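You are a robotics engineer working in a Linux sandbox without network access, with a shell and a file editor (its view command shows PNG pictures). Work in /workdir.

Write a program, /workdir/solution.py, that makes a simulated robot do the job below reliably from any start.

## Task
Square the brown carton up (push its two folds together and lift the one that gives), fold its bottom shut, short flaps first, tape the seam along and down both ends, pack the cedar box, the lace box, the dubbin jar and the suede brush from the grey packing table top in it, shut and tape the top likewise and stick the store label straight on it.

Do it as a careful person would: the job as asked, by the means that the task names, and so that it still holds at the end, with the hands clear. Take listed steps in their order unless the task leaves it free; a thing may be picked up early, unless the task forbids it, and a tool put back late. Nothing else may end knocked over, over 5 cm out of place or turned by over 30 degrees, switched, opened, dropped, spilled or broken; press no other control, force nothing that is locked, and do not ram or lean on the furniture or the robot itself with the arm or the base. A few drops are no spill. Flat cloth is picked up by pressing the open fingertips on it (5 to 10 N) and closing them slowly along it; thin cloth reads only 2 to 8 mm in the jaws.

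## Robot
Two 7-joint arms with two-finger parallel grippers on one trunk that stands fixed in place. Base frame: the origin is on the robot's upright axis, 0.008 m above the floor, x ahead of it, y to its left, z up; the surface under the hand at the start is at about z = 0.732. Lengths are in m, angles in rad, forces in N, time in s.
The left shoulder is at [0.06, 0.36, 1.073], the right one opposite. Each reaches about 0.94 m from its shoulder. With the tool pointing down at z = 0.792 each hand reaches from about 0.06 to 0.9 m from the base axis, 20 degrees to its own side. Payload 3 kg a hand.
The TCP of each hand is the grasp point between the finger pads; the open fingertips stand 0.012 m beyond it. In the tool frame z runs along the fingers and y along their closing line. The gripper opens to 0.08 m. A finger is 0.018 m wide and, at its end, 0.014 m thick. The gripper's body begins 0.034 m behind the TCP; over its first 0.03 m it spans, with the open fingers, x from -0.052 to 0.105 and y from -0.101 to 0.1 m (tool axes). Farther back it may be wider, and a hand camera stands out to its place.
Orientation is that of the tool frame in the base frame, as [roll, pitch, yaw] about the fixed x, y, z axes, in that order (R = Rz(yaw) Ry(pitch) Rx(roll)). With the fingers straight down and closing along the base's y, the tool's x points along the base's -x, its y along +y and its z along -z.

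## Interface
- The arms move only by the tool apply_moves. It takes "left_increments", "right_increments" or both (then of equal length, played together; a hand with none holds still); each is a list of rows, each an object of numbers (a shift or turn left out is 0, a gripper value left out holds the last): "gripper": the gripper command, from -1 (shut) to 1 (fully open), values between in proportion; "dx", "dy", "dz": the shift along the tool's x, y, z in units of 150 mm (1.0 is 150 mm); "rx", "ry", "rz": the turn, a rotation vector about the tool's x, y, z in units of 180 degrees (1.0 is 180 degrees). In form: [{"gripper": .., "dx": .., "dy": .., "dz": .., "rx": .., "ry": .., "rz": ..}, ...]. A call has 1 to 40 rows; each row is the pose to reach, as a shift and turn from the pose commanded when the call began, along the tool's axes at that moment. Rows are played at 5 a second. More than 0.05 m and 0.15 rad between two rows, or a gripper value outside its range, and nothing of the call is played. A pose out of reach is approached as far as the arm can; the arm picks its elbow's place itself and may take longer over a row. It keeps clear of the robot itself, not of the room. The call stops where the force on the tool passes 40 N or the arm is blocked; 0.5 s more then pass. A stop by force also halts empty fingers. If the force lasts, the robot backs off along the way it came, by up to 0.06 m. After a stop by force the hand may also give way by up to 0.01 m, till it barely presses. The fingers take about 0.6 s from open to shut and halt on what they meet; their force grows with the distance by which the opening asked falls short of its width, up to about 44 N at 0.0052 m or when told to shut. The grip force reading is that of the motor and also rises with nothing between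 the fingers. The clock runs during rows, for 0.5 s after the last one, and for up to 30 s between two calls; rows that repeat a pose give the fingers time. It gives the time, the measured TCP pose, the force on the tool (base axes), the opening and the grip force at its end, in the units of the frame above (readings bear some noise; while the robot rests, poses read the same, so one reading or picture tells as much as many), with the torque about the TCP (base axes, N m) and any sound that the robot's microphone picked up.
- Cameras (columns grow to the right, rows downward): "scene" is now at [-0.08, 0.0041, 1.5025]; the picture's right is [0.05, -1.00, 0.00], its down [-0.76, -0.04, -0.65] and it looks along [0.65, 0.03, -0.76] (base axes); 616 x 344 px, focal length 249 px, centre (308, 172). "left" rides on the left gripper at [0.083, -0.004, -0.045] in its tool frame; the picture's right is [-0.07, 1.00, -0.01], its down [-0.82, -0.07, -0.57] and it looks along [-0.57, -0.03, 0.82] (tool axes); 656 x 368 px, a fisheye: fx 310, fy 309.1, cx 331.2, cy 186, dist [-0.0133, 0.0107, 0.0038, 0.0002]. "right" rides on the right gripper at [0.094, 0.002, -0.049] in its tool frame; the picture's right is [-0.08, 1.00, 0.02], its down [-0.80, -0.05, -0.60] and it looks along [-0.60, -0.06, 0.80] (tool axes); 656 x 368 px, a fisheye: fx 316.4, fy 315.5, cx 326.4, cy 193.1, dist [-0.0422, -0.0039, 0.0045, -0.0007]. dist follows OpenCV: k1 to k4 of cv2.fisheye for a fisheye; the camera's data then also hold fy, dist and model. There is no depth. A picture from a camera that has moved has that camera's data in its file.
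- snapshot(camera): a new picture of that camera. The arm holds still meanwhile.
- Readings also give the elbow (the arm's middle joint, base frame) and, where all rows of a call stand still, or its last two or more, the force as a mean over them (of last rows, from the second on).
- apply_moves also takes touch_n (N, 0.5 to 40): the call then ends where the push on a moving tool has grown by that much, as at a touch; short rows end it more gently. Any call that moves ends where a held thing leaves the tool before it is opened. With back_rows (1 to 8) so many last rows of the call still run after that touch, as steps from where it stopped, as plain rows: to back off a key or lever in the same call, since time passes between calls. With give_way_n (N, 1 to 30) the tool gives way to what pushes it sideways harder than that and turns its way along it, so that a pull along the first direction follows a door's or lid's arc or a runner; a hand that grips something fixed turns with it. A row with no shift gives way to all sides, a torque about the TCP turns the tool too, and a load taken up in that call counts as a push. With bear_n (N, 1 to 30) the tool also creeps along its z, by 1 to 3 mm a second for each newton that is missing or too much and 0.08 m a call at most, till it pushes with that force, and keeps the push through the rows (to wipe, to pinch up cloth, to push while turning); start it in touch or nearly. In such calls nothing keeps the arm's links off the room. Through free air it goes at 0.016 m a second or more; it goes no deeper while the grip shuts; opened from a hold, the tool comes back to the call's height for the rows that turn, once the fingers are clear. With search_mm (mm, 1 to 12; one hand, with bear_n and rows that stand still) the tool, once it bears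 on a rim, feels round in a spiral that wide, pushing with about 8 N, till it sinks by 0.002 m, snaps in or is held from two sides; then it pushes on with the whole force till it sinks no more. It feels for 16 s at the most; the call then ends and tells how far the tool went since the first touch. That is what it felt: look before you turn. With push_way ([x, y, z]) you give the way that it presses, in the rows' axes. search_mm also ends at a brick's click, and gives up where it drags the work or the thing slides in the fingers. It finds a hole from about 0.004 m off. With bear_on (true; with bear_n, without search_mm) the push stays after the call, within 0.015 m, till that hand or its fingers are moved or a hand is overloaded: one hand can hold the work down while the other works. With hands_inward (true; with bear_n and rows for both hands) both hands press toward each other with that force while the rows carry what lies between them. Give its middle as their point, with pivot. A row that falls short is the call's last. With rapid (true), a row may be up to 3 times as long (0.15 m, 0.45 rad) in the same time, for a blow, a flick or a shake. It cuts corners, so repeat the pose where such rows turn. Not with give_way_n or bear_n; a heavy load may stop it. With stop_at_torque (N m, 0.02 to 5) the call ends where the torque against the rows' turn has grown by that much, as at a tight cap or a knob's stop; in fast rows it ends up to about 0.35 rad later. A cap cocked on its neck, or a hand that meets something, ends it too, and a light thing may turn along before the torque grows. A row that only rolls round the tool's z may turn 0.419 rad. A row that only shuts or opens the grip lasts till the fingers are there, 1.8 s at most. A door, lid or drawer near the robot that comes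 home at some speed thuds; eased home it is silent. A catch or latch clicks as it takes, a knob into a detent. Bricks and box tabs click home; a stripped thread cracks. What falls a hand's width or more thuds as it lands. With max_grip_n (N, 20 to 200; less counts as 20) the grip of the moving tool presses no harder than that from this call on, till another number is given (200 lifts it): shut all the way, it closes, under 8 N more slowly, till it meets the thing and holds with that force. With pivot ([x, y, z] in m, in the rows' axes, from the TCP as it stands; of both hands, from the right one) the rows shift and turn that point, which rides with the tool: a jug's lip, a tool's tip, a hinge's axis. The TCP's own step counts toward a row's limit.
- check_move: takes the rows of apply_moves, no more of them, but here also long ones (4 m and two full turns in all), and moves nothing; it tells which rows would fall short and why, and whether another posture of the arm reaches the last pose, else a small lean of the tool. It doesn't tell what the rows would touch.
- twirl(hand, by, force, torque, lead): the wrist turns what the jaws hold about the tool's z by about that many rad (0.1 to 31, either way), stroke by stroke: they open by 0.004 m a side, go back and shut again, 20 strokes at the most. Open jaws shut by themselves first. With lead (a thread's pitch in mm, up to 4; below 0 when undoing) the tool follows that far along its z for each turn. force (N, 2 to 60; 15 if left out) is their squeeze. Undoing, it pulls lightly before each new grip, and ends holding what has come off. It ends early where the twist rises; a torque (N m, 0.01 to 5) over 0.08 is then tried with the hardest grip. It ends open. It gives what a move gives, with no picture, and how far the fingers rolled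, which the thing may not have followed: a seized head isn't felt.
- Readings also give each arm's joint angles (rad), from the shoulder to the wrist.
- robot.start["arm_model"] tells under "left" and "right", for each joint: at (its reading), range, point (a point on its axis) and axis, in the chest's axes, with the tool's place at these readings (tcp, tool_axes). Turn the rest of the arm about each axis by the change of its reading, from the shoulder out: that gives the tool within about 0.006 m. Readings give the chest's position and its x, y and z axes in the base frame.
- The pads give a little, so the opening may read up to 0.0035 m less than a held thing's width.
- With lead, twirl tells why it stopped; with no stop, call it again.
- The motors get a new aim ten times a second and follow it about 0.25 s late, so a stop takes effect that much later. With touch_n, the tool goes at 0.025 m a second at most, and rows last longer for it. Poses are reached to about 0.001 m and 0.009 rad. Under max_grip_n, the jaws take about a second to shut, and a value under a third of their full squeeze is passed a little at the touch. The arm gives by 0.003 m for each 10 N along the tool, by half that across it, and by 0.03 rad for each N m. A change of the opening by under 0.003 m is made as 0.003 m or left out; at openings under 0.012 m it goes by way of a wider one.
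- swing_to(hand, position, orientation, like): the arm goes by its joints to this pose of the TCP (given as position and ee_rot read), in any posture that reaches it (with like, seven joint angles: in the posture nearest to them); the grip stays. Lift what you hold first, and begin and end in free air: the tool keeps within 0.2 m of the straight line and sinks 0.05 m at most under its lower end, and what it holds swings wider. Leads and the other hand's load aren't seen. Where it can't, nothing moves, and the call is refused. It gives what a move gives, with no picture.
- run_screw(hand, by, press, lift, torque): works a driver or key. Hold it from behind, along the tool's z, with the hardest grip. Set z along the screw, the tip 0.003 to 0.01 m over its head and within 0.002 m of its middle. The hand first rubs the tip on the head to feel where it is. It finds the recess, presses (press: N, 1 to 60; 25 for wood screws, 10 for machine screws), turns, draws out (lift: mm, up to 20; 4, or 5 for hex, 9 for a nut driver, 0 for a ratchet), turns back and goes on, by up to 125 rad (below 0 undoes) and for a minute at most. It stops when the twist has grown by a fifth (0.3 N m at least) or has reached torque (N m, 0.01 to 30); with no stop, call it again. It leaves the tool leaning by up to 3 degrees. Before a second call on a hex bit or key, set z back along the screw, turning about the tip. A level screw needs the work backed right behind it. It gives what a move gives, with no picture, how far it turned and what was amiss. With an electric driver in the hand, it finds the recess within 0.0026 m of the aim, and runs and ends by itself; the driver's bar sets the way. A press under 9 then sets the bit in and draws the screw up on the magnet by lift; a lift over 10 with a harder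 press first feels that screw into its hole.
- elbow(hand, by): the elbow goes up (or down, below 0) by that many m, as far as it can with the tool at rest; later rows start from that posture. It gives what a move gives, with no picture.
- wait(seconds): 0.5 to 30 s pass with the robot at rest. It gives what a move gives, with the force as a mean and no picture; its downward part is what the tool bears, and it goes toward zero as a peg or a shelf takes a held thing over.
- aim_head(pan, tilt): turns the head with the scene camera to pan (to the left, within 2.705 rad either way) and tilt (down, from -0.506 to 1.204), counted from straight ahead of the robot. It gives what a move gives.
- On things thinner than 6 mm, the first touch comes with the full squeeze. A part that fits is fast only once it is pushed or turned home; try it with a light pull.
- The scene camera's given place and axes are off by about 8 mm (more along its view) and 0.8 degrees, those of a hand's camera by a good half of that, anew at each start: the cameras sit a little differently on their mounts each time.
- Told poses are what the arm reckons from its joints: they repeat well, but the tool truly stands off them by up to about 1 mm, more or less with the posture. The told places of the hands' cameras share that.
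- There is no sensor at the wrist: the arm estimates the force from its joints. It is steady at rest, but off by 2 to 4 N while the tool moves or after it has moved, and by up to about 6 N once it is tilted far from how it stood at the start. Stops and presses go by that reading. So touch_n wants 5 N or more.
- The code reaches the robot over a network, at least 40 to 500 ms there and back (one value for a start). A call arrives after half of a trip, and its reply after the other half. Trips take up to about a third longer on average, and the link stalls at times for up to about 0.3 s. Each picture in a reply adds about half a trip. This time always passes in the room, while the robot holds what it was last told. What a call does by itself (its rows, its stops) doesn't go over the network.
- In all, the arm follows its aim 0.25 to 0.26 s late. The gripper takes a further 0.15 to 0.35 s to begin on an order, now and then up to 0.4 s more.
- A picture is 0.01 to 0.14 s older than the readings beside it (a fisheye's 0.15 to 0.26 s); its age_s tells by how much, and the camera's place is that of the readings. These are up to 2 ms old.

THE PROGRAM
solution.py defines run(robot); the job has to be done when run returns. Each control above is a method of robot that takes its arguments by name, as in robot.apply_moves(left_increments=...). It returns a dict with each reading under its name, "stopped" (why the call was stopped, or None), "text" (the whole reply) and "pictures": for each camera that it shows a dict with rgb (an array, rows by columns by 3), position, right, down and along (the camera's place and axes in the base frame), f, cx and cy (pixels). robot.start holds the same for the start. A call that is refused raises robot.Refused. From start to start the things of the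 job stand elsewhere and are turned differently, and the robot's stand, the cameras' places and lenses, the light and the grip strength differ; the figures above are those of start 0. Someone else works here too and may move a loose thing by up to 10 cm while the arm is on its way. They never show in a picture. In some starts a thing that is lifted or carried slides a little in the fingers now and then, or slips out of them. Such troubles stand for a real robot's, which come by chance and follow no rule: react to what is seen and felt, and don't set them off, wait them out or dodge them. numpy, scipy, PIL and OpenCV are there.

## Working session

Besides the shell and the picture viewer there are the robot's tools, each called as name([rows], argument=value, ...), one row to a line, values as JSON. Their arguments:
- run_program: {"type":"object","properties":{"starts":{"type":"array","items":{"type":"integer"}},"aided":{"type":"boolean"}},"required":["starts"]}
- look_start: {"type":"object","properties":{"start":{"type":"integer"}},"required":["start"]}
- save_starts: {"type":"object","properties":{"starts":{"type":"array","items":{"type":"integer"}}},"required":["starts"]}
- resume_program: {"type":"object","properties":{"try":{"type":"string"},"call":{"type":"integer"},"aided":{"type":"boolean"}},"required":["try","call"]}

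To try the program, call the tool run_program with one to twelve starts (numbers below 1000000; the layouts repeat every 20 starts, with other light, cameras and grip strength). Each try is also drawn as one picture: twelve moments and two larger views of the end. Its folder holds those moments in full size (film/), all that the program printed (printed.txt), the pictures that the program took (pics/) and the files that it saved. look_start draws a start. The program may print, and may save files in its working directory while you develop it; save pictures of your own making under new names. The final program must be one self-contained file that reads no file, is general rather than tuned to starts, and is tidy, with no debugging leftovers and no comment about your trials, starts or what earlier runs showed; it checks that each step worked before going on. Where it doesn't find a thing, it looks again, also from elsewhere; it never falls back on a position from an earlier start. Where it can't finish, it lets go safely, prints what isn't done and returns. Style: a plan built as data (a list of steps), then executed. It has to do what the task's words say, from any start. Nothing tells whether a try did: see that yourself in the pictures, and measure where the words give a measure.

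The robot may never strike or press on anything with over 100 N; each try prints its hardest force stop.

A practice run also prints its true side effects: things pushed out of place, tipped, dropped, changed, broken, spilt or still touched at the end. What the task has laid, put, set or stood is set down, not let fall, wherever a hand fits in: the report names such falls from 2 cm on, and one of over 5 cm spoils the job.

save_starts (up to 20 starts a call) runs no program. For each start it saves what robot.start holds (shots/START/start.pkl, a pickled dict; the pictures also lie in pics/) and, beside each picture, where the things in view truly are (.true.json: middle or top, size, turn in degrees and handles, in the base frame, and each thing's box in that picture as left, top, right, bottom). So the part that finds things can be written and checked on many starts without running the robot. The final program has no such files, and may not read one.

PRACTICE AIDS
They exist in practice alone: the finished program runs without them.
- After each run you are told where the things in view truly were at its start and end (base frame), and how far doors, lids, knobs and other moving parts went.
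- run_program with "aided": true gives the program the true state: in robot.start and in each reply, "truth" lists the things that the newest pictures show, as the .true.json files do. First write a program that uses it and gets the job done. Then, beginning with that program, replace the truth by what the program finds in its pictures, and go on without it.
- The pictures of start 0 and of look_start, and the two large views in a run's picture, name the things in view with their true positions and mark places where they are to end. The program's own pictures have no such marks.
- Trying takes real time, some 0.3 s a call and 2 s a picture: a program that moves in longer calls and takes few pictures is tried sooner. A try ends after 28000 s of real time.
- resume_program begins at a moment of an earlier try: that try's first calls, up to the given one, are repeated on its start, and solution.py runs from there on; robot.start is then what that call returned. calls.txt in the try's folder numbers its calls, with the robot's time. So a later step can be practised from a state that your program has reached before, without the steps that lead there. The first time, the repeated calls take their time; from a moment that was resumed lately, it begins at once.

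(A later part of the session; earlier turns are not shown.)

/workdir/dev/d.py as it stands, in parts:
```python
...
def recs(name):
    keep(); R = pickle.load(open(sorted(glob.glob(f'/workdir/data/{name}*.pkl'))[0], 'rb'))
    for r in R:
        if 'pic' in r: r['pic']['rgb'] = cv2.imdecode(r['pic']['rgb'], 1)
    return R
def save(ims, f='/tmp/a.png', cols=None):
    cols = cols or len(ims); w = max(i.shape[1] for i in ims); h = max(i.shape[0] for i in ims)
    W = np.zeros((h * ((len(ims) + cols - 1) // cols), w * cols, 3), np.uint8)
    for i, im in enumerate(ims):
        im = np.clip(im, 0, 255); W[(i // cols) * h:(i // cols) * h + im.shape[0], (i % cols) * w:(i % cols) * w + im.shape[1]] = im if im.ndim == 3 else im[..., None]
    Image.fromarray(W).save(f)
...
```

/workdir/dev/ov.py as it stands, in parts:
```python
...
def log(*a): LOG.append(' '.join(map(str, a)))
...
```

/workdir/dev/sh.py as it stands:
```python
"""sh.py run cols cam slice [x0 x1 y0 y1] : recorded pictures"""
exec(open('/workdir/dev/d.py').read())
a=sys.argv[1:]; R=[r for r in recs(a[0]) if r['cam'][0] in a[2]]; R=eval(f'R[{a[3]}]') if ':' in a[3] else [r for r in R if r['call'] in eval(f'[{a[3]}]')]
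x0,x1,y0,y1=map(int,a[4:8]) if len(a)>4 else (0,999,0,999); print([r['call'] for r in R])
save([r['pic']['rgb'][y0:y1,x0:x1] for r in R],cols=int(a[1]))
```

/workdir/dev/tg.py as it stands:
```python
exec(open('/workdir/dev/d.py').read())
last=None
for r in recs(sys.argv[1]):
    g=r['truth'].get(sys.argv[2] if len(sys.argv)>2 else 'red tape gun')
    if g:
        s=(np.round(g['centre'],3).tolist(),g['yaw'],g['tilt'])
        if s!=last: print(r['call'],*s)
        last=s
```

```bash
cd /workdir && for r in 075_start110 087_start102 088_start103 088_start113 088_start114 086_start103; do echo == $r; grep -B4 -A0 "^FAIL Slipped" runs/$r/log.txt | sed -E 's/the commanded pose is now the measured one//; s/the held thing left the tool/LEFT/' | cut -c1-170; done; for n in "suede brush" "cedar box" "lace box" "dubbin jar"; do echo $n; python3 dev/tg.py 088_start113 "$n" | tail -7; done; echo; python3 dev/tg.py 088_start114; cat runs/088_start113/printed.txt | tail
```

```text
== 075_start110
  #264 t544 L1233 l* [0.507 0.441 0.812] F[-2  2  2] w75.9 r [ 0.568 -0.156  1.071] F[ 0 -1  0] w80.1 
  #265 t546 L1234 l* [0.508 0.44  0.777] F[-2  1  2] w75.9 r [ 0.568 -0.156  1.071] F[1 0 0] w80.1 
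  #266 t549 L1235 l* [0.507 0.44  0.777] F[-2  2  1] w51.8 r [ 0.568 -0.156  1.071] F[1 0 0] w80.1 
  #267 t550 L1511 l* [0.507 0.44  0.898] F[-2  1 -1] w42.0 r [ 0.569 -0.155  1.071] F[ 0 -1  0] w80.1 stopped in row 4 (left hand): LEFT; 
FAIL Slipped('the left hand is empty') [1719, 1511, 1091, 323, 363]
== 087_start102
  #323 t598 L1707 l* [0.372 0.348 0.991] F[1 1 2] w31.5 r [ 0.488 -0.129  1.075] F[ 0 -2  0] w79.6 stopped in row 7 (left hand): LEFT;  heard: thud
  #324 t599 L1751 l* [0.372 0.348 1.036] F[ 0  1 -1] w0.0 r [ 0.488 -0.129  1.075] F[-1 -1  0] w79.6 
  #325 t603 L1752 l* [0.38  0.47  1.151] F[ 0  2 -1] w80.0 r* [ 0.38 -0.47  1.15] F[ 0 -1  0] w79.6 
FIND dubbin jar [  0.369   0.328 -13.042] [0.87 0.89] [ 2. -2.]
FAIL Slipped('the left hand is empty') [1959, 1749, 1707, 1221, 334, 381]
== 088_start103
  #318 t622 L1705 l* [0.559 0.665 0.959] F[ 2  0 -1] w22.6 r [ 0.381 -0.469  1.149] F[ 1 -1  0] w80.0 stopped in row 6 (left hand): LEFT;  heard: thud
  #319 t623 L1749 l* [0.56  0.664 1.035] F[ 0 -1  0] w0.0 r [ 0.381 -0.469  1.149] F[ 2 -1  1] w80.0 
  #320 t626 L1750 l* [0.379 0.471 1.15 ] F[ 1  0 -1] w79.6 r* [ 0.381 -0.469  1.149] F[1 0 1] w80.0 
FIND dubbin jar [ 0.55   0.667 11.629] [0.8  0.85] [3. 2.]
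FAIL Slipped('the left hand is empty') [1957, 1747, 1705, 1223, 334, 381]
== 088_start113
  #348 t639 L1705 l* [0.61  0.379 0.869] F[ 0 -1  0] w0.0 r [ 0.38  -0.47   1.149] F[-1 -1  1] w80.0 stopped in row 4 (left hand): LEFT; 
  #349 t641 L1749 l* [0.61  0.38  1.034] F[ 0 -2 -1] w0.0 r [ 0.38  -0.47   1.149] F[0 0 0] w80.0 
  #350 t644 L1750 l* [0.38 0.47 1.15] F[ 0 -2  1] w79.6 r* [ 0.38  -0.47   1.149] F[-1  1  0] w80.0 
FIND lace box [ 0.614  0.382 36.711] [0.65 0.56] [-2. -0.]
FAIL Slipped('the left hand is empty') [1957, 1747, 1705, 1223, 334, 381]
--
  #367 t663 L1705 l* [0.609 0.377 0.895] F[2 0 3] w6.9 r [ 0.38  -0.47   1.149] F[0 1 0] w80.0 stopped in row 4 (left hand): LEFT; 
  #368 t664 L1749 l* [0.609 0.378 1.034] F[ 0 -3  2] w0.0 r [ 0.38  -0.47   1.149] F[0 1 0] w80.0 
  #369 t667 L1750 l* [0.38 0.47 1.15] F[-1  0  2] w80.0 r* [ 0.38  -0.47   1.149] F[0 0 0] w80.0 
FIND lace box [ 0.612  0.381 36.952] [0.66 0.55] [-2. -0.]
FAIL Slipped('the left hand is empty') [1957, 1747, 1705, 1223, 334, 381]
--
  #409 t731 L1705 l* [0.512 0.464 0.99 ] F[ 0 -2 -2] w0.0 r [ 0.38  -0.469  1.149] F[ 0 -1  0] w80.0 stopped in row 7 (left hand): LEFT;  heard: thud
  #410 t732 L1749 l* [0.512 0.464 1.035] F[-1 -1  0] w0.0 r [ 0.38  -0.469  1.149] F[0 0 0] w80.0 
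  #411 t735 L1750 l* [0.38  0.47  1.149] F[-1 -2  1] w80.0 r* [ 0.38  -0.47   1.149] F[-1  0 -1] w80.0 
FIND dubbin jar [ 0.526  0.456 14.21 ] [0.88 0.91] [-0. -0.]
FAIL Slipped('the left hand is empty') [1957, 1747, 1705, 1223, 334, 381]
== 088_start114
  #183 t334 L1559 l [0.499 0.065 0.929] F[-4  1 19] w34.8 r* [ 0.516 -0.364  0.77 ] F[-1  1  0] w22.1 
  #184 t342 L1561 l [0.499 0.065 0.929] F[-1  0 18] w34.8 r* [ 0.517 -0.364  0.925] F[-1  0 -7] w22.1 
  #185 t343 L1659 l [0.499 0.065 0.929] F[-4  1 19] w34.8 r* [ 0.517 -0.364  1.024] F[-1 -1 -7] w22.1 
  #186 t345 L1610 l [0.499 0.065 0.929] F[-1  0 17] w34.8 r* [ 0.626 -0.207  1.137] F[-2  0 -3] w0.0 stopped in row 6 (right hand): LEFT;  heard: thud
FAIL Slipped('the right hand is empty') [1957, 1660, 1610, 347, 334, 381]
== 086_start103
  #153 t291 L1554 l [0.449 0.169 0.937] F[-3  0 17] w33.5 r* [ 0.607 -0.137  0.787] F[2 0 1] w26.9 
  #154 t293 L1555 l [0.449 0.169 0.937] F[-3  0 18] w33.5 r* [ 0.627 -0.129  0.787] F[ 1 -1  1] w26.9 
  #155 t295 L1556 l [0.449 0.169 0.937] F[-3  0 17] w33.5 r* [ 0.626 -0.129  0.786] F[ 2 -1  1] w21.8 
  #156 t297 L1558 l [0.449 0.169 0.937] F[-3  0 18] w33.5 r* [ 0.6   -0.14   0.864] F[ 1 -1  0] w0.0 stopped in row 8 (right hand): LEFT; 
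FAIL Slipped('the right hand is empty') [1954, 1655, 1558, 347, 334, 381]
suede brush
2 [0.454, 0.321, 0.761] 11.0 0
31 [0.417, 0.376, 0.761] 7.0 0
304 [0.417, 0.376, 1.023] 7.0 0
315 [0.486, 0.116, 0.768] 90.0 0
338 [0.481, 0.115, 0.768] 92.0 0
399 [0.483, 0.115, 0.768] 92.0 0
cedar box
2 [0.621, 0.551, 0.763] -12.0 0
327 [0.621, 0.551, 1.021] -12.0 0
338 [0.545, 0.114, 0.766] -88.0 0
399 [0.55, 0.113, 0.766] -88.0 0
451 [0.549, 0.114, 0.766] -87.0 0
lace box
351 [0.616, 0.382, 0.758] 36.0 0
370 [0.614, 0.381, 0.758] 36.0 0
388 [0.615, 0.382, 1.027] 36.0 0
399 [0.49, 0.11, 0.797] -88.0 0
451 [0.489, 0.11, 0.797] -88.0 0
469 [0.489, 0.109, 0.797] -88.0 0
499 [0.49, 0.107, 0.797] -87.0 0
dubbin jar
2 [0.514, 0.465, 0.767] 62.0 0
412 [0.526, 0.456, 0.767] 51.0 0
430 [0.526, 0.456, 1.021] 52.0 0
441 [0.549, 0.116, 0.807] 57.0 0
451 [0.549, 0.116, 0.807] 58.0 0
469 [0.549, 0.115, 0.807] 58.0 0
483 [0.549, 0.114, 0.806] 58.0 0

2 [0.549, -0.37, 0.766] -45.0 0
195 [0.702, -0.103, 0.766] -172.0 0
226 [0.886, -0.059, 0.901] -5.0 89
228 [0.886, -0.059, 0.902] -5.0 89
254 [0.549, -0.37, 0.766] -44.0 0
267 [0.717, 0.17, 1.006] 20.0 90
268 [0.717, 0.169, 1.006] 21.0 90
294 [0.616, 0.126, 1.134] 24.0 90
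329 [0.547, -0.369, 0.766] -44.0 0
Trying to pack the suede brush: the suede brush does not stay where it is seen
Trying to pack the lace box: the left hand is empty
Trying to pack the lace box: the left hand is empty
Trying to pack the dubbin jar: the left hand is empty
The carton is packed, taped and labelled.
```

```bash
cd /workdir && cat src/10_geom.py src/40_camera.py
```

```text
# ---------------------------------------------------------------- geometry

def sin(degrees):
    return np.sin(np.radians(degrees))


def cos(degrees):
    return np.cos(np.radians(degrees))


def ramp(x, low, high):
    return np.clip((x - low) / (high - low), 0, 1)


def unit(v):
    v = np.asarray(v, float)
    return v / np.maximum(np.linalg.norm(v, axis=-1, keepdims=True), 1e-12)


def heading(v):
    return float(np.degrees(np.arctan2(v[1], v[0])))


def wrap(angle, period=360):
    return (angle + period / 2) % period - period / 2


def rot(axis, degrees):
    return Rotation.from_rotvec(unit(axis) * np.radians(degrees)).as_matrix()


def pointing(fingers, camera):
    """Tool orientation with the fingers along one direction and the camera toward another."""
    z = unit(fingers)
    x = unit(camera - np.dot(camera, z) * z)
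    return np.column_stack([x, np.cross(z, x), z])


def leaning(toward, degrees, camera):
    """Tool orientation with the fingers down and tipped toward a level direction."""
    return pointing(toward * sin(degrees) - Z * cos(degrees), camera)


def upright(camera_heading):
    return pointing(-Z, rot(Z, camera_heading) @ X)


class Pose(namedtuple('Pose', 'p R width', defaults=[None])):
    """Place and orientation of a tool, and the opening of its jaws (None leaves them be)."""

    def moved(self, shift):
        return self._replace(p=self.p + shift)

    def world(self, points):
        return self.p + np.asarray(points) @ self.R.T

    def jaws(self, width):
        return self._replace(width=width)


class Place:
    """A level frame on the table: e runs along a thing, s to the left of that."""

    def __init__(self, origin, yaw):
        self.origin, self.yaw = np.array(origin, float), float(yaw)
        self.e = np.array([cos(yaw), sin(yaw), 0.0])
        self.s = np.array([-sin(yaw), cos(yaw), 0.0])
        self.axes = np.array([self.e, self.s, Z])
        self.values = np.array([*self.origin, self.yaw])

    def __call__(self, e=0.0, s=0.0, z=0.0):
        return self.origin + e * self.e + s * self.s + z * Z

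    def world(self, points):
        return self.origin + np.asarray(points) @ self.axes

    def put(self, solids):
        return [self.world(solid) for solid in solids]

    def local(self, points):
        return (np.asarray(points) - self.origin) @ self.axes.T

    def shifted(self, e=0.0, s=0.0, z=0.0, turn=0.0):
        return Place(self(e, s, z), self.yaw + turn)

    def toward(self, other, share, turn_share=None):
        turn = wrap(other.yaw - self.yaw) * (share if turn_share is None else turn_share)
        return Place(self.origin + share * (other.origin - self.origin), self.yaw + turn)

    def distance(self, other):
        return float(np.linalg.norm((self.origin - other.origin)[:2]))


ORIGIN = Place((0, 0, 0), 0)


def lattice(e, s, z=0.0):
    return np.stack(np.broadcast_arrays(np.reshape(e, (-1, 1)), np.reshape(s, (1, -1)), z), -1).astype(float)


def patch(length, width, z, e=0.0, s=0.0, count=(5, 3)):
    return lattice(e + length * np.linspace(-0.5, 0.5, count[0]), s + width * np.linspace(-0.5, 0.5, count[1]), z).reshape(-1, 3)


def border(length, width, z, count=(8, 5)):
    return np.vstack([patch(length, width, z, count=(count[0], 2)), patch(length, 0.6 * width, z, count=(2, count[1] - 2))])


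def ring(radius, z, e=0.0, s=0.0, count=16):
    angles = np.arange(count) * 360 / count
    return np.column_stack([e + radius * cos(angles), s + radius * sin(angles), np.full(count, z)])


def prism(base, rise):
    """A convex solid, as its two end faces."""
    return np.array([base, np.add(base, rise)], float)


def block(length, width, top, e=0.0, s=0.0, foot=0.0):
    return prism(patch(length, width, foot, e, s, (2, 2))[[0, 1, 3, 2]], (top - foot) * Z)


def drum(radius, top, e=0.0, s=0.0, foot=0.0):
    return prism(ring(radius, foot, e, s), (top - foot) * Z)


def corners_of(solids):
    return np.vstack([solid.reshape(-1, 3) for solid in solids])


@functools.lru_cache(1000)
def hull(coordinates):
    planes = np.unique(ConvexHull(np.reshape(coordinates, (-1, 3))).equations.round(7), axis=0)
    return planes[:, :3], planes[:, 3]


def planes_of(solid):
    return hull(tuple(solid.flat))


def edge_samples(solids, spacing):
    """Points along the solids' edges, each as two corner numbers and the share of the way between them."""
    pairs, first = [], 0
    for solid in solids:
        n = solid.shape[1]
        for k in range(n):
            pairs += [(first + a, first + b) for a, b in ((k, (k + 1) % n), (n + k, n + (k + 1) % n), (k, n + k))]
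        first += 2 * n
    corners = corners_of(solids)
    counts = [int(round(np.linalg.norm(corners[a] - corners[b]) / spacing)) for a, b in pairs]
    ends = np.repeat(pairs, counts, axis=0)
    return ends[:, 0], ends[:, 1], np.concatenate([(np.arange(n) + 0.5) / max(n, 1) for n in counts])[:, None]


def wireframe(solids):
    corners, (a, b, share) = corners_of(solids), edge_samples(solids, 0.025)
    return np.vstack([corners, corners[a] + share * (corners[b] - corners[a])])


def first_hit(solids, eye, points):
    """How far along the way from the eye to each point the solids are met (1: at the point, inf: never)."""
    first = np.full(points.shape[:-1], np.inf)
    for normals, offsets in map(planes_of, solids):
        along = (points - eye) @ normals.T + 1e-12
        cut = -(normals @ eye + offsets) / along
        enters, leaves = np.where(along < 0, cut, 0).max(-1), np.where(along > 0, cut, np.inf).min(-1)
        first = np.where(enters < leaves, np.minimum(first, enters), first)
    return first


def clearance(points, solids):
    """The least gap between each set of points and the solids. Heights are better known, so they count threefold."""
    scale = np.array([1, 1, 3])
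    return np.min([(points @ (normals * scale).T + offsets).max(-1).min(-1)
                   for normals, offsets in (planes_of(solid * scale) for solid in solids)], axis=0)


# ---------------------------------------------------------------- seeing

# How much a pixel is of a tint, from u = (r - g) / mean, w = (g - b) / mean and its light against the table's.
TINTS = {
    'grey': lambda u, w, light: ramp(np.hypot(u, w), 0.11, 0.04) * ramp(light, 0.35, 0.5),
    'tan': lambda u, w, light: ramp(w, 0.09, 0.22) * ramp(u, -0.06, 0.02) * ramp(u - w, 0.4, 0.2),
    'wood': lambda u, w, light: ramp(w, 0.06, 0.14) * ramp(u, -0.06, 0) * ramp(u - w, 0.3, 0.1) * ramp(light, 0.5, 0.8),
    'orange': lambda u, w, light: ramp(u + w, 0.75, 0.95) * ramp(w, 0.2, 0.35),
    'red': lambda u, w, light: ramp(u - w, 0.06, 0.3) * ramp(u, 0.05, 0.15),
    'scarlet': lambda u, w, light: ramp(u - w, 0.4, 0.7) * ramp(u, 0.4, 0.6),
    'blue': lambda u, w, light: ramp(-u - w, 0.08, 0.3) * ramp(w, 0.05, 0),
    'green': lambda u, w, light: ramp(w - u, 0.1, 0.35) * ramp(u, 0.02, -0.04) * ramp(w, 0, 0.08),
    'dark': lambda u, w, light: ramp(light, 0.85, 0.5) * ramp(np.hypot(u, w), 0.6, 0.35),
}
# Mixes of r, g and b in which a tint stands out against the table, shadows or not.
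CONTRASTS = {'tan': (0.4, 0.6, -1), 'red': (1, -1.5, 0.5), 'scarlet': (0.5, -1, 0.5), 'blue': (-0.7, -0.3, 1),
             'green': (-1, 1.5, -0.5), 'white': (0.15, 0.15, 0.15), 'paper': (-0.1, 0, 0.4)}


def commonest(hues):
    near = np.linalg.norm(hues[:, None] - hues, axis=2) < 0.025
    return np.median(hues[near[near.sum(1).argmax()]], axis=0)


class Camera:
    """What is learnt about a camera: its mounting error as a shift and a turn (rad), and the hue it gives to grey."""

    def __init__(self, doubt):
        self.doubt, self.error, self.hue = np.repeat(doubt, 3), np.zeros(6), None


class View:
    """One picture, with the pose of the hand that carried the camera."""

    def __init__(self, camera, picture, tool=None):
        self.camera, self.tool, self.layers = camera, tool, {}
        self.told_position = np.array(picture['position'], float)
        self.told_axes = np.array([picture['right'], picture['down'], picture['along']], float)
        self.focal = np.array([picture['f'], picture.get('fy', picture['f'])], float)
        self.centre = np.array([picture['cx'], picture['cy']], float)
        self.fisheye = np.r_[1, picture['dist']][::-1] if picture.get('model') == 'fisheye' else None
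        self.rgb = cv2.GaussianBlur(np.asarray(picture['rgb'], np.float32), (0, 0), 0.6) + 1
        hues, light = self.rgb / self.rgb.mean(2, keepdims=True), self.rgb.mean(2)
        if camera.hue is None:
            pixels = self.pixels(patch(0.3, 1.0, TABLE_HEIGHT, e=0.6, count=(15, 40)))
            column, row = pixels[self.shows(pixels)].astype(int).T
            camera.hue = commonest(np.vstack([np.ones(3), *(hue for hue in hues[row, column] if np.ptp(hue) < 0.3)]))
        grey = (np.abs(hues - camera.hue).max(2) < 0.04) & (light > 50)
        self.rgb /= camera.hue * np.median(np.append(light[grey], 150))

    @property
    def position(self):
        return self.told_position + self.camera.error[:3] @ self.told_axes

    @property
    def axes(self):
        return cv2.Rodrigues(self.camera.error[3:])[0] @ self.told_axes

    def pixels(self, points):
        q = (np.asarray(points, float) - self.position) @ self.axes.T
        if self.fisheye is None:
            return q[..., :2] / np.maximum(q[..., 2:], 0.01) * self.focal + self.centre
        off_axis = np.arctan2(np.hypot(q[..., 0], q[..., 1]), q[..., 2])[..., None]
        radius = off_axis * np.polyval(self.fisheye, np.minimum(off_axis, 1.2) ** 2)
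        return unit(q[..., :2]) * radius * self.focal + self.centre

    def shows(self, pixels, margin=1):
        inside = ((pixels > margin) & (pixels < np.array(self.rgb.shape[1::-1]) - 1 - margin)).all(-1)
        if self.fisheye is None:
            return inside
        return inside & (np.linalg.norm(pixels - self.centre, axis=-1) < 0.46 * self.rgb.shape[1] - margin)

    def tint(self, name):
        if name not in self.layers:
            r, g, b = cv2.split(self.rgb)
            light = (r + g + b) / 3 + 0.02
            self.layers[name] = TINTS[name]((r - g) / light, (g - b) / light, light)
        return self.layers[name]

    def contrast(self, name):
        return np.maximum(self.rgb @ np.float32(CONTRASTS[name]), -0.02)


def sample(image, pixels):
    return ndimage.map_coordinates(image, [pixels[..., 1], pixels[..., 0]], order=1, mode='nearest')


def tint_at(views, tint, points):
    """How much of that tint the views see at these points; nearer views count for more."""
    total, weights = 0, 1e-9
    for view in views:
        pixels = view.pixels(points)
        sight = view.position - points
        weight = view.shows(pixels) * np.abs(sight[..., 2]) / np.linalg.norm(sight, axis=-1) ** 3
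        total, weights = total + weight * sample(view.tint(tint), pixels), weights + weight
    return total / weights


def search(views, marks, around, reach, turns, cell, allowed=None):
    """The place within reach (e, s) of another that best shows the marks (tint, weight, points), and its score."""
    pad = int(max(np.linalg.norm(points[:, :2], axis=1).max() for _, _, points in marks) / cell) + 1
    e, s = (np.arange(-int(r / cell) - pad, int(r / cell) + pad + 1) * cell for r in reach)
    maps = {key: tint_at(views, key[0], around.world(lattice(e, s, key[1]))).astype(np.float32)
            for key in {(tint, points[0, 2]) for tint, _, points in marks}}
    rows, columns = len(e) - 2 * pad, len(s) - 2 * pad
    barred = 0 if allowed is None else np.where(allowed(around.world(lattice(e[pad:-pad], s[pad:-pad]))), 0, 10)
    best = (None, -np.inf)
    for turn in turns:
        score = np.zeros((rows, columns), np.float32)
        for tint, weight, points in marks:
            for i, j, _ in np.rint(points @ rot(Z, turn).T / cell).astype(int) + pad:
                score += weight / len(points) * maps[tint, points[0, 2]][i:i + rows, j:j + columns]
        score = cv2.GaussianBlur(score, (0, 0), 0.6) - barred
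        i, j = np.unravel_index(score.argmax(), score.shape)
        if score[i, j] > best[1]:
            best = (around.shifted(e[i + pad], s[j + pad], turn=turn), float(score[i, j]))
    return best


def outline(view, solids, points, tangents):
    """Which edge points lie on the solids' outline in that view, and the outward normals in the picture."""
    eye = view.position
    pixel = unit(np.cross(tangents, points - eye)) * np.linalg.norm(points - eye, axis=1)[:, None] / view.focal[0]
    covered = np.isfinite(first_hit(solids, eye, points + np.reshape([-2.5, -0.2, 0.2, 2.5], (4, 1, 1)) * pixel))
    outward = (covered[0] & ~covered[2] & ~covered[3]) * 1.0 - (covered[3] & ~covered[1] & ~covered[0])
    pixels = view.pixels(points)
    chosen = np.flatnonzero((outward != 0) & view.shows(pixels, 4))
    if view.tool is not None:
        chosen = chosen[first_hit([view.tool.world(finger) for finger in fingers(view.tool.width, 0.003)], eye, points[chosen]) > 1]
    return chosen, unit(view.pixels(points + outward[:, None] * pixel) - pixels)[chosen]


def nearest_edges(image, pixels, normals, span):
    """How many pixels outward of each point the image falls off most sharply, and whether it does at all."""
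    offsets = np.arange(-round(span) - 1.5, round(span) + 1.6, 0.5)
    lines = pixels[:, None] + offsets[:, None] * normals[:, None]
    profile = sum(sample(image, lines + shift * (normals[:, None, ::-1] * [1, -1])) for shift in (-1.2, 0, 1.2)) / 3
    fall, offsets = profile[:, :-4] - profile[:, 4:], offsets[2:-2]
    peaks = (fall[:, 1:-1] >= fall[:, :-2]) & (fall[:, 1:-1] > fall[:, 2:])
    best = (peaks * fall[:, 1:-1] * np.exp(-0.5 * (offsets[1:-1] / span) ** 2)).argmax(1) + 1
    before, peak, after = (fall[np.arange(len(best)), best + k] for k in (-1, 0, 1))
    shift = np.clip((after - before) / np.maximum(2 * peak - before - after, 1e-6), -1, 1) / 4
    return offsets[best] + shift, peak > max(0.025, 0.25 * np.percentile(peak, 75))


Fit = namedtuple('Fit', 'values agreement')


def fit_outline(views, shape, guess, doubt, tint, spans=(0.02, 0.012, 0.006, 0.003, 0.002), loose=()):
    """Tune the values of shape(values), a list of solids, till their outline lies on the edges in the views.

    doubt tells how far each guess may be off. The errors of the loose cameras are tuned too.
    """
    doubts = np.concatenate([doubt, *(camera.doubt for camera in loose)])
    prior = np.r_[guess, np.zeros(6 * len(loose))]
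    state = np.concatenate([guess, *(camera.error for camera in loose)])

    def corners_at(state):
        for camera, error in zip(loose, state[len(guess):].reshape(-1, 6)):
            camera.error = error
        return corners_of(shape(state[:len(guess)]))

    a, b, share = edge_samples(shape(guess), np.ptp(corners_at(state), axis=0).max() / 30)
    agreement = 0.0
    for span in spans:
        corners, solids, matches = corners_at(state), shape(state[:len(guess)]), []
        points = corners[a] + share * (corners[b] - corners[a])
        for view in views:
            chosen, normals = outline(view, solids, points, corners[b] - corners[a])
            if len(chosen) > 3:
                scale = view.focal[0] / np.linalg.norm(points.mean(0) - view.position)
                pixels = view.pixels(points[chosen])
                offsets, found = nearest_edges(view.contrast(tint), pixels, normals, max(2.0, span * scale))
                matches.append((view, chosen, normals, pixels + offsets[:, None] * normals, found, max(0.6, span * scale / 4)))
        if not matches:
            break

        def misses(state):
            corners = corners_at(state)
            points = corners[a] + share * (corners[b] - corners[a])
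            return np.concatenate([((view.pixels(points[chosen]) - targets) * normals).sum(1)
                                   for view, chosen, normals, targets, _, _ in matches])

        miss, found = misses(state), np.concatenate([m[4] for m in matches])
        leeway = np.concatenate([np.full(len(m[1]), m[5]) for m in matches])
        slopes = np.column_stack([(misses(state + 0.01 * nudge) - miss) / 0.01 for nudge in np.diag(doubts)])
        change = np.zeros(len(state))
        for widening in (4, 3, 2, 1.5, 1, 1):
            weights = found / (1 + ((miss + slopes @ change) / (widening * leeway)) ** 2) ** 2
            change = -np.linalg.solve(slopes.T @ (weights[:, None] * slopes) + np.eye(len(state)),
                                      slopes.T @ (weights * miss) + (state - prior) / doubts)
        state = state + change * doubts
        agreement = float(np.mean(found & (np.abs(misses(state)) < 1.5)))
    return Fit(state[:len(guess)], agreement)
```

```bash
cd /workdir && cat > dev/mv.py <<'EOF'
import glob,re,sys
import numpy as np
for f in sorted(sum((glob.glob(f'runs/{p}*/log.txt') for p in sys.argv[1:]),[])):
    last={}; out=[]; step=0; held=False
    for l in open(f):
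        if l.startswith('STEP'): step=int(l.split()[1])
        m=re.match(r'FIND (.*?) \[\s*(\S+)\s+(\S+)\s+(\S+?)\s*\]',l)
        if m:
            p=np.array([float(x) for x in m.groups()[1:]]); n=m.group(1)
            if n in last and np.hypot(*(p-last[n])[:2])>0.02 and step!=1: out.append(f's{step} {n} {((p-last[n])[:2]*100).round().astype(int)} {(p[2]-last[n][2]+90)%180-90:.0f}')
            last[n]=p
    if out: print(f[5:17], '; '.join(out[:6]))
EOF
python3 dev/mv.py 07 08; awk '/^STEP 11/{c++} c==1' runs/088_start113/log.txt | grep -v "^  #" | head -24
```

```text
075_start110 s13 lace box [-3 22] -33; s14 dubbin jar [-10  27] 0
075_start112 s13 lace box [1 3] 30
075_start119 s11 suede brush [3 7] -45; s12 cedar box [0 3] -38; s13 lace box [-3 17] 7
083_start111 s8 tape gun [-4 -2] 4
084_start111 s8 tape gun [-16  16] -0
084_start114 s8 tape gun [-10   0] -1
086_start103 s8 tape gun [-4 -3] -9; s8 tape gun [4 3] 9
087_start102 s14 dubbin jar [ 0 -2] 11
087_start106 s8 tape gun [ 2 -2] 8; s13 lace box [-7 -5] 4
088_start113 s11 suede brush [3 0] 0; s11 suede brush [-4  0] -0; s11 suede brush [4 0] 0; s11 suede brush [-4  0] -0; s11 suede brush [4 0] 0; s11 suede brush [-4  0] -0
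088_start114 s8 tape gun [15 26] 53; s8 tape gun [-15 -27] -52
088_start115 s8 tape gun [ 6 -6] -3; s8 tape gun [2 1] 9; s8 tape gun [-4  0] -2; s8 tape gun [ 2 -1] -6; s8 tape gun [-2  1] 6; s8 tape gun [ 2 -1] -7
088_start116 s11 suede brush [3 5] -0
088_start118 s11 suede brush [-2  1] -0; s11 suede brush [ 2 -1] 0; s18 label [ 9 -4] 58; s18 label [3 0] -0; s18 label [-9  4] 32
STEP 11 pack the suede brush @248
FIND suede brush [0.417 0.376 7.121] [0.96 0.73] [-0.  0.]
FIND suede brush [0.451 0.38  7.183] [0.55 0.46] [34.  4.]
FIND suede brush [0.416 0.377 7.022] [1.   0.72] [-1.  1.]
FIND suede brush [0.416 0.376 7.121] [0.97 0.72] [-1. -0.]
FIND suede brush [0.452 0.38  7.16 ] [0.56 0.47] [35.  4.]
FIND suede brush [0.417 0.377 7.12 ] [0.99 0.75] [0. 1.]
FIND suede brush [0.416 0.376 7.093] [0.85 0.72] [-1.  0.]
FIND suede brush [0.452 0.38  7.18 ] [0.52 0.47] [35.  4.]
FIND suede brush [0.416 0.377 7.078] [1.   0.74] [-1.  1.]
FIND suede brush [0.417 0.376 7.066] [0.97 0.72] [-0. -0.]
FIND suede brush [0.453 0.38  7.136] [0.51 0.46] [36.  4.]
FIND suede brush [0.416 0.376 7.128] [1.   0.71] [-1.  0.]
FIND suede brush [0.417 0.376 7.232] [0.96 0.72] [-0.  0.]
FIND suede brush [0.446 0.379 6.968] [0.52 0.47] [29.  3.]
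FIND suede brush [0.416 0.377 7.216] [1.   0.72] [-1.  1.]
FAIL Trouble('the suede brush does not stay where it is seen') [1957, 1745, 1362, 1341, 1268]
```

```bash
cd /workdir && awk '/^  #/{n=substr($1,2)+0} n>=490 && n<=512' runs/088_start118/log.txt | cut -c1-190; python3 dev/sh.py 088_start118 2 lrs '505,506,507'
```

```text
  #490 t872 L1769 l [0.493 0.446 1.063] F[-1  0  0] w80.1 r* [ 0.719 -0.246  0.818] F[-6  7 10] w0.7 
  #491 t875 L1770 l [0.493 0.446 1.062] F[-1  0  0] w80.1 r* [ 0.716 -0.241  0.876] F[-3  1  1] w0.3 
  #492 t877 L1771 l [0.493 0.446 1.062] F[-1 -1  0] w80.1 r* [ 0.716 -0.241  0.946] F[-2  2  1] w0.3 
  #493 t880 L1801 l [0.493 0.446 1.062] F[-2 -2  0] w80.1 r* [0.406 0.034 0.947] F[-1  1  2] w0.3 
  #494 t883 L1803 l [0.493 0.446 1.062] F[-2 -2  0] w80.1 r* [0.419 0.133 0.867] F[-1  0  1] w0.3 
  #495 t887 L1777 l* [0.408 0.16  1.008] F[0 1 2] w80.1 r [0.419 0.132 0.867] F[-2  0  1] w0.3 
LABEL 0.4093376696109772 0.8768115942028986 [-0.002 -0.005  0.001] 2.8225846796219027 true [-0.    -0.006  0.   ] 2.6658505328707065 [0.865, 0.87]
  #497 t888 L1803 l [0.408 0.16  1.008] F[0 0 2] w80.1 r* [0.418 0.139 0.868] F[-2  0  2] w0.3 
  #498 t889 L1777 l* [0.408 0.16  1.008] F[0 0 2] w80.1 r [0.418 0.139 0.868] F[-2  0  2] w0.3 
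LABEL 0.4295036792755127 0.8928571428571429 [-0.    -0.001  0.001] -0.07952091421474172 true [ 0.002 -0.001  0.   ] -0.3341494671292935 [0.865, 0.871]
  #500 t891 L1807 l [0.408 0.16  1.008] F[0 0 2] w80.1 r* [0.421 0.141 0.862] F[ 3 -3 18] w0.3 
  #501 t892 L1808 l* [0.378 0.297 1.009] F[ 2 -1  1] w80.1 r [0.421 0.141 0.862] F[ 3 -2 18] w0.3 
  #502 t896 L1809 l* [0.48  0.169 0.875] F[-1 -1  0] w0.0 r [0.421 0.141 0.862] F[ 2 -3 18] w0.3 
  #503 t899 L1810 l* [0.48  0.169 0.851] F[-8  0 14] w0.0 r [0.422 0.141 0.861] F[ 4 -2 17] w0.3 
  #504 t900 L1811 l [0.481 0.169 0.852] F[-1  0  4] w0.7 r* [0.421 0.141 0.867] F[-2 -1  5] w12.6 stopped in row 3 (left hand): the force on the tool passed its limit at 40 N (the readings a
FAIL Blocked('stopped in row 3 (left hand): the force on the tool passed its limit at 40 N (the readings are from after the stop); the commanded pose is now the measured one') [1957, 1811, 1
  #508 t902 L0 l* [0.479 0.175 0.89 ] F[ 0 -1  1] w0.0 r [0.421 0.141 0.868] F[-2 -2  7] w13.3 
  #509 t903 L0 l [0.479 0.175 0.89 ] F[ 0 -1  1] w0.0 r* [0.416 0.107 0.872] F[-2  1  1] w14.3 
  #510 t905 L0 l* [0.478 0.175 1.087] F[ 0  1 -2] w0.0 r [0.415 0.107 0.871] F[-2  0  2] w14.3 
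  #511 t907 L0 l [0.479 0.175 1.086] F[-2  1 -1] w0.0 r* [0.415 0.105 1.08 ] F[-2  0  1] w14.3 
STEP 18 stick the label on @511
  #512 t912 L1789 l* [0.494 0.446 1.061] F[-1  1  2] w80.1 r* [ 0.493 -0.014  1.061] F[-2  1  0] w79.8 
[505, 506, 507]
```

View /tmp/a.png

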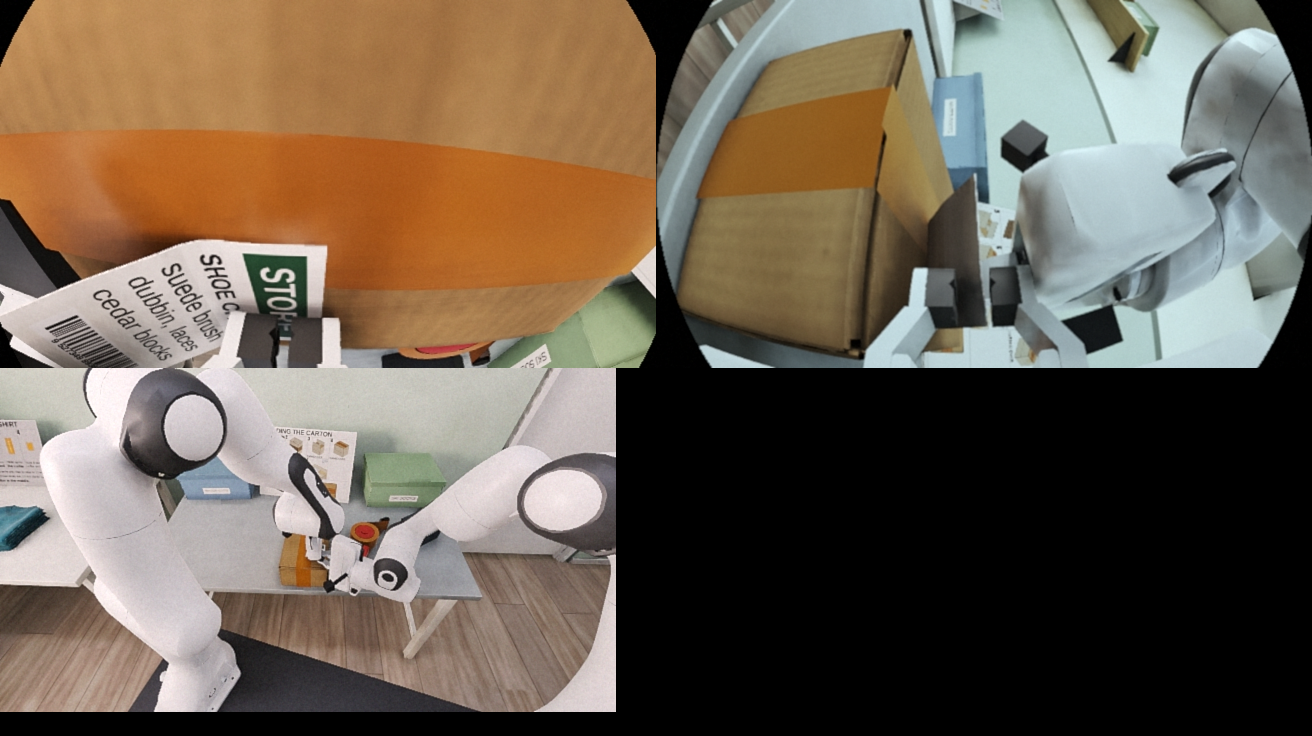

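```bash
cd /workdir && sed -n 40,70p dev/d.py; for r in 088_start113 088_start116 088_start119 088_start103; do grep -E " L(1807|1810|1811|1812) " runs/$r/log.txt | cut -c1-130; done; grep -n -A1 "^STEP 11" runs/088_start113/log.txt | head -3;  awk '/^STEP 11/{c++} c==1' runs/088_start113/log.txt | head -6 | cut -c1-100; python3 dev/sh.py 088_start113 2 l '251,253'
```

```text
    for p in (v.pixels(P[ch])+.5)*sc-.5: cv2.circle(im,tuple(int(round(x)) for x in p),1,col,-1)
    return im
def load(k, run='068'):
    R = recs(f'0??_start{k}'); V = views(R); o, yaw, E = pickle.load(open('/workdir/data/cal.pkl', 'rb'))[k]; T = alltruth(R)
    for v in V[:3]: v.camera.error = E[v.name]
    return R, V, T
def ortho(v, P):
    px = v.pixels(P).astype(np.float32); return cv2.remap(v.raw, px[..., 0], px[..., 1], cv2.INTER_CUBIC).clip(0, 255)
def tplace(x, turn=0): return Place([*x['centre'][:2], x['foot_top_z'][0]], x['yaw'] + turn)
def grid(im, n):
    im = im.copy(); im[::n] = im[::n] * 0.6 + [0, 100, 100]; im[:, ::n] = im[:, ::n] * 0.6 + [0, 100, 100]; return im
def state(run, step):
    src = open('/workdir/dev/ov.py').read(); exec(src[src.index('def dec(x)'):src.index('_init, _run')], globals())
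    return dec(pickle.load(open(glob.glob(f'/workdir/runs/{run}*/states.pkl')[0], 'rb'))[step][1])
def vs(run, R):
    S = state(run, 'end'); return [View(S['cameras'][r['cam']], r['pic'], r['tool'] and Pose(*r['tool'])) for r in R]
def log(*a): print(*a)
  #564 t1011 L1807 l [0.504 0.072 1.02 ] F[0 1 2] w79.6 r* [0.512 0.048 0.872] F[ 0  0 10] w0.3 
  #567 t1021 L1810 l* [0.577 0.069 0.863] F[-3  2 12] w0.0 r [0.512 0.047 0.871] F[ 1 -2  9] w0.3 
  #568 t1023 L1811 l [0.577 0.069 0.863] F[-3  1 11] w0.0 r* [0.512 0.047 0.876] F[ 1 -1  6] w12.9 
  #569 t1024 L1812 l [0.577 0.069 0.863] F[-3  2 11] w0.0 r* [0.512 0.028 0.875] F[0 1 0] w14.3 
  #440 t960 L1807 l [0.502 0.041 1.024] F[0 0 0] w79.8 r* [0.511 0.015 0.874] F[-2  3  6] w0.4 
  #443 t969 L1810 l* [0.574 0.041 0.867] F[-2 -1 11] w0.0 r [0.512 0.014 0.873] F[-1  1  3] w0.4 
  #444 t971 L1811 l [0.574 0.041 0.867] F[-3 -1 10] w0.0 r* [0.511 0.015 0.88 ] F[0 0 2] w13.7 
  #445 t973 L1812 l [0.574 0.041 0.867] F[-3 -1  9] w0.0 r* [ 0.513 -0.004  0.879] F[-1  5 -2] w14.1 
  #468 t847 L1807 l [0.484 0.044 1.008] F[-1 -1  1] w80.0 r* [0.494 0.016 0.856] F[-1  0  7] w0.4 
  #471 t856 L1810 l* [0.556 0.039 0.85 ] F[-4  0 12] w0.0 r [0.495 0.014 0.855] F[ 2 -1  4] w0.4 
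  #472 t857 L1811 l [0.557 0.04  0.85 ] F[-3  0 13] w0.0 r* [0.493 0.015 0.862] F[ 2 -1  3] w14.0 
  #473 t858 L1812 l [0.557 0.04  0.85 ] F[-3  0 13] w0.0 r* [ 0.494 -0.004  0.862] F[0 1 2] w14.4 
  #474 t911 L1807 l [0.465 0.14  1.021] F[1 0 0] w79.6 r* [0.48  0.116 0.871] F[4 1 7] w0.4 
  #477 t919 L1810 l* [0.537 0.143 0.864] F[-3  1 12] w0.0 r [0.48  0.114 0.87 ] F[ 3 -2  6] w0.4 
  #478 t921 L1811 l [0.537 0.144 0.864] F[-3  0 11] w0.0 r* [0.479 0.115 0.877] F[ 3 -1  4] w13.7 
  #479 t922 L1812 l [0.537 0.144 0.864] F[-3  0 11] w0.0 r* [0.482 0.096 0.876] F[3 3 2] w14.4 
244:STEP 11 pack the suede brush @248
245-  #249 t468 L1361 l [0.539 0.342 1.074] F[-1  0  0] w79.8 r* [ 0.38 -0.47  1.15] F[0 0 0] w80.0 
--
STEP 11 pack the suede brush @248
  #249 t468 L1361 l [0.539 0.342 1.074] F[-1  0  0] w79.8 r* [ 0.38 -0.47  1.15] F[0 0 0] w80.0 
  #250 t472 L1341 l* [0.435 0.379 0.892] F[-2 -1  2] w79.8 J4:0.07 r [ 0.38  -0.47   1.149] F[0 0 1]
FIND suede brush [0.417 0.376 7.121] [0.96 0.73] [-0.  0.]
  #252 t475 L1341 l* [0.437 0.379 0.822] F[0 0 3] w79.8 r [ 0.38  -0.47   1.149] F[0 1 1] w80.0 
FIND suede brush [0.451 0.38  7.183] [0.55 0.46] [34.  4.]
[251, 253]
```

View /tmp/a.png

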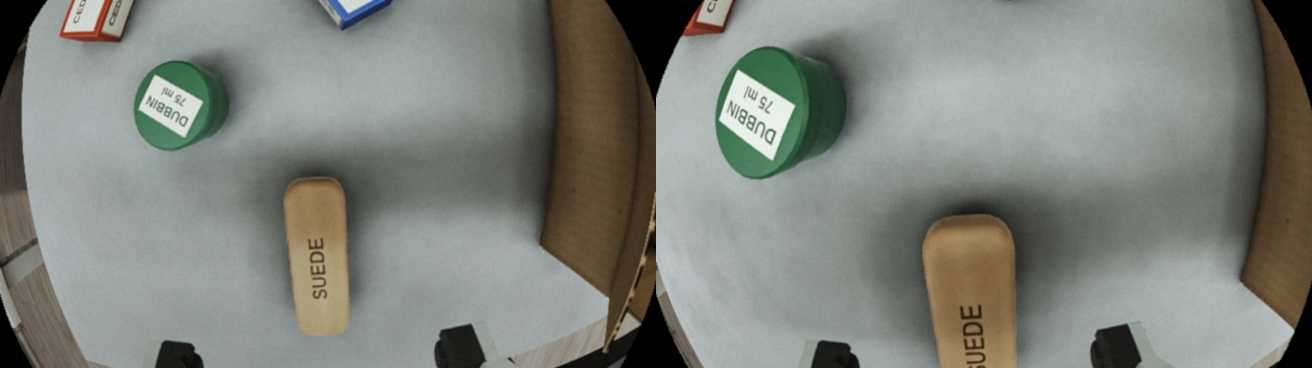

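```bash
cd /workdir && cat > /tmp/g.py <<'EOF'
exec(open('/workdir/dev/d.py').read())
ims=[]
for run,lo in (('088_start115',170),('084_start114',0)):
    R=[r for r in recs(run) if r['cam']=='right' and r['truth'].get('red tape gun',{}).get('tilt',0)>100]
    print(run,[(r['call'],round(r['tool'][0][2],2)) for r in R][:12], R[0]['truth']['red tape gun'])
    low=[r for r in R if r['tool'][0][2]<1.0]
    ims+= [low[0]['pic']['rgb'][60:,130:530], low[1]['pic']['rgb'][60:,130:530]]
save(ims,cols=4)
EOF
python3 /tmp/g.py
```

```text
088_start115 [(166, np.float64(1.07)), (187, np.float64(0.98)), (200, np.float64(0.98)), (214, np.float64(0.98)), (227, np.float64(0.98)), (248, np.float64(1.07)), (269, np.float64(0.98)), (282, np.float64(0.98)), (296, np.float64(0.98)), (303, np.float64(0.98)), (323, np.float64(1.07)), (348, np.float64(0.98))] {'name': 'red tape gun', 'centre': [0.586, -0.337, 0.789], 'size': [0.307, 0.125, 0.058], 'yaw': 12.0, 'tilt': 122, 'foot_top_z': [0.706, 0.872], 'handles': [[0.494, -0.346, 0.765]]}
084_start114 [(255, np.float64(0.9)), (435, np.float64(1.15))] {'name': 'red tape gun', 'centre': [0.455, -0.386, 0.765], 'size': [0.307, 0.125, 0.058], 'yaw': -28.0, 'tilt': 177, 'foot_top_z': [0.726, 0.803], 'handles': [[0.38, -0.327, 0.759]]}Traceback (most recent call last):
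  File "/tmp/g.py", line 7, in <module>
    ims+= [low[0]['pic']['rgb'][60:,130:530], low[1]['pic']['rgb'][60:,130:530]]
                                              ~~~^^^
IndexError: list index out of range
```

View /tmp/a.png

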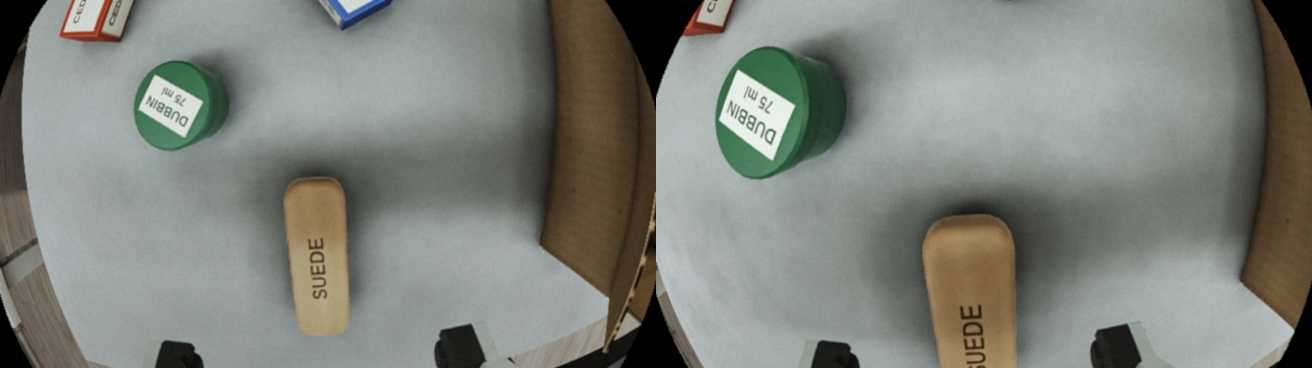

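```bash
cd /workdir && cat > /tmp/g.py <<'EOF'
exec(open('/workdir/dev/d.py').read())
ims=[]
for run,cs in (('088_start115',(187,191,192,193,194,195,196)),('084_start114',(255,435))):
    R=[r for r in recs(run) if r['cam']=='right' and r['call'] in cs][:2]
    print([(r['call'],r['tool'][0].round(2)) for r in R])
    ims+= [r['pic']['rgb'] for r in R]
save(ims,cols=2)
EOF
python3 /tmp/g.py
```

```text
[(187, array([ 0.54, -0.34,  0.98])), (191, array([ 0.38, -0.47,  1.15]))]
[(255, array([ 0.51, -0.35,  0.9 ])), (435, array([ 0.5 , -0.2 ,  1.15]))]
```

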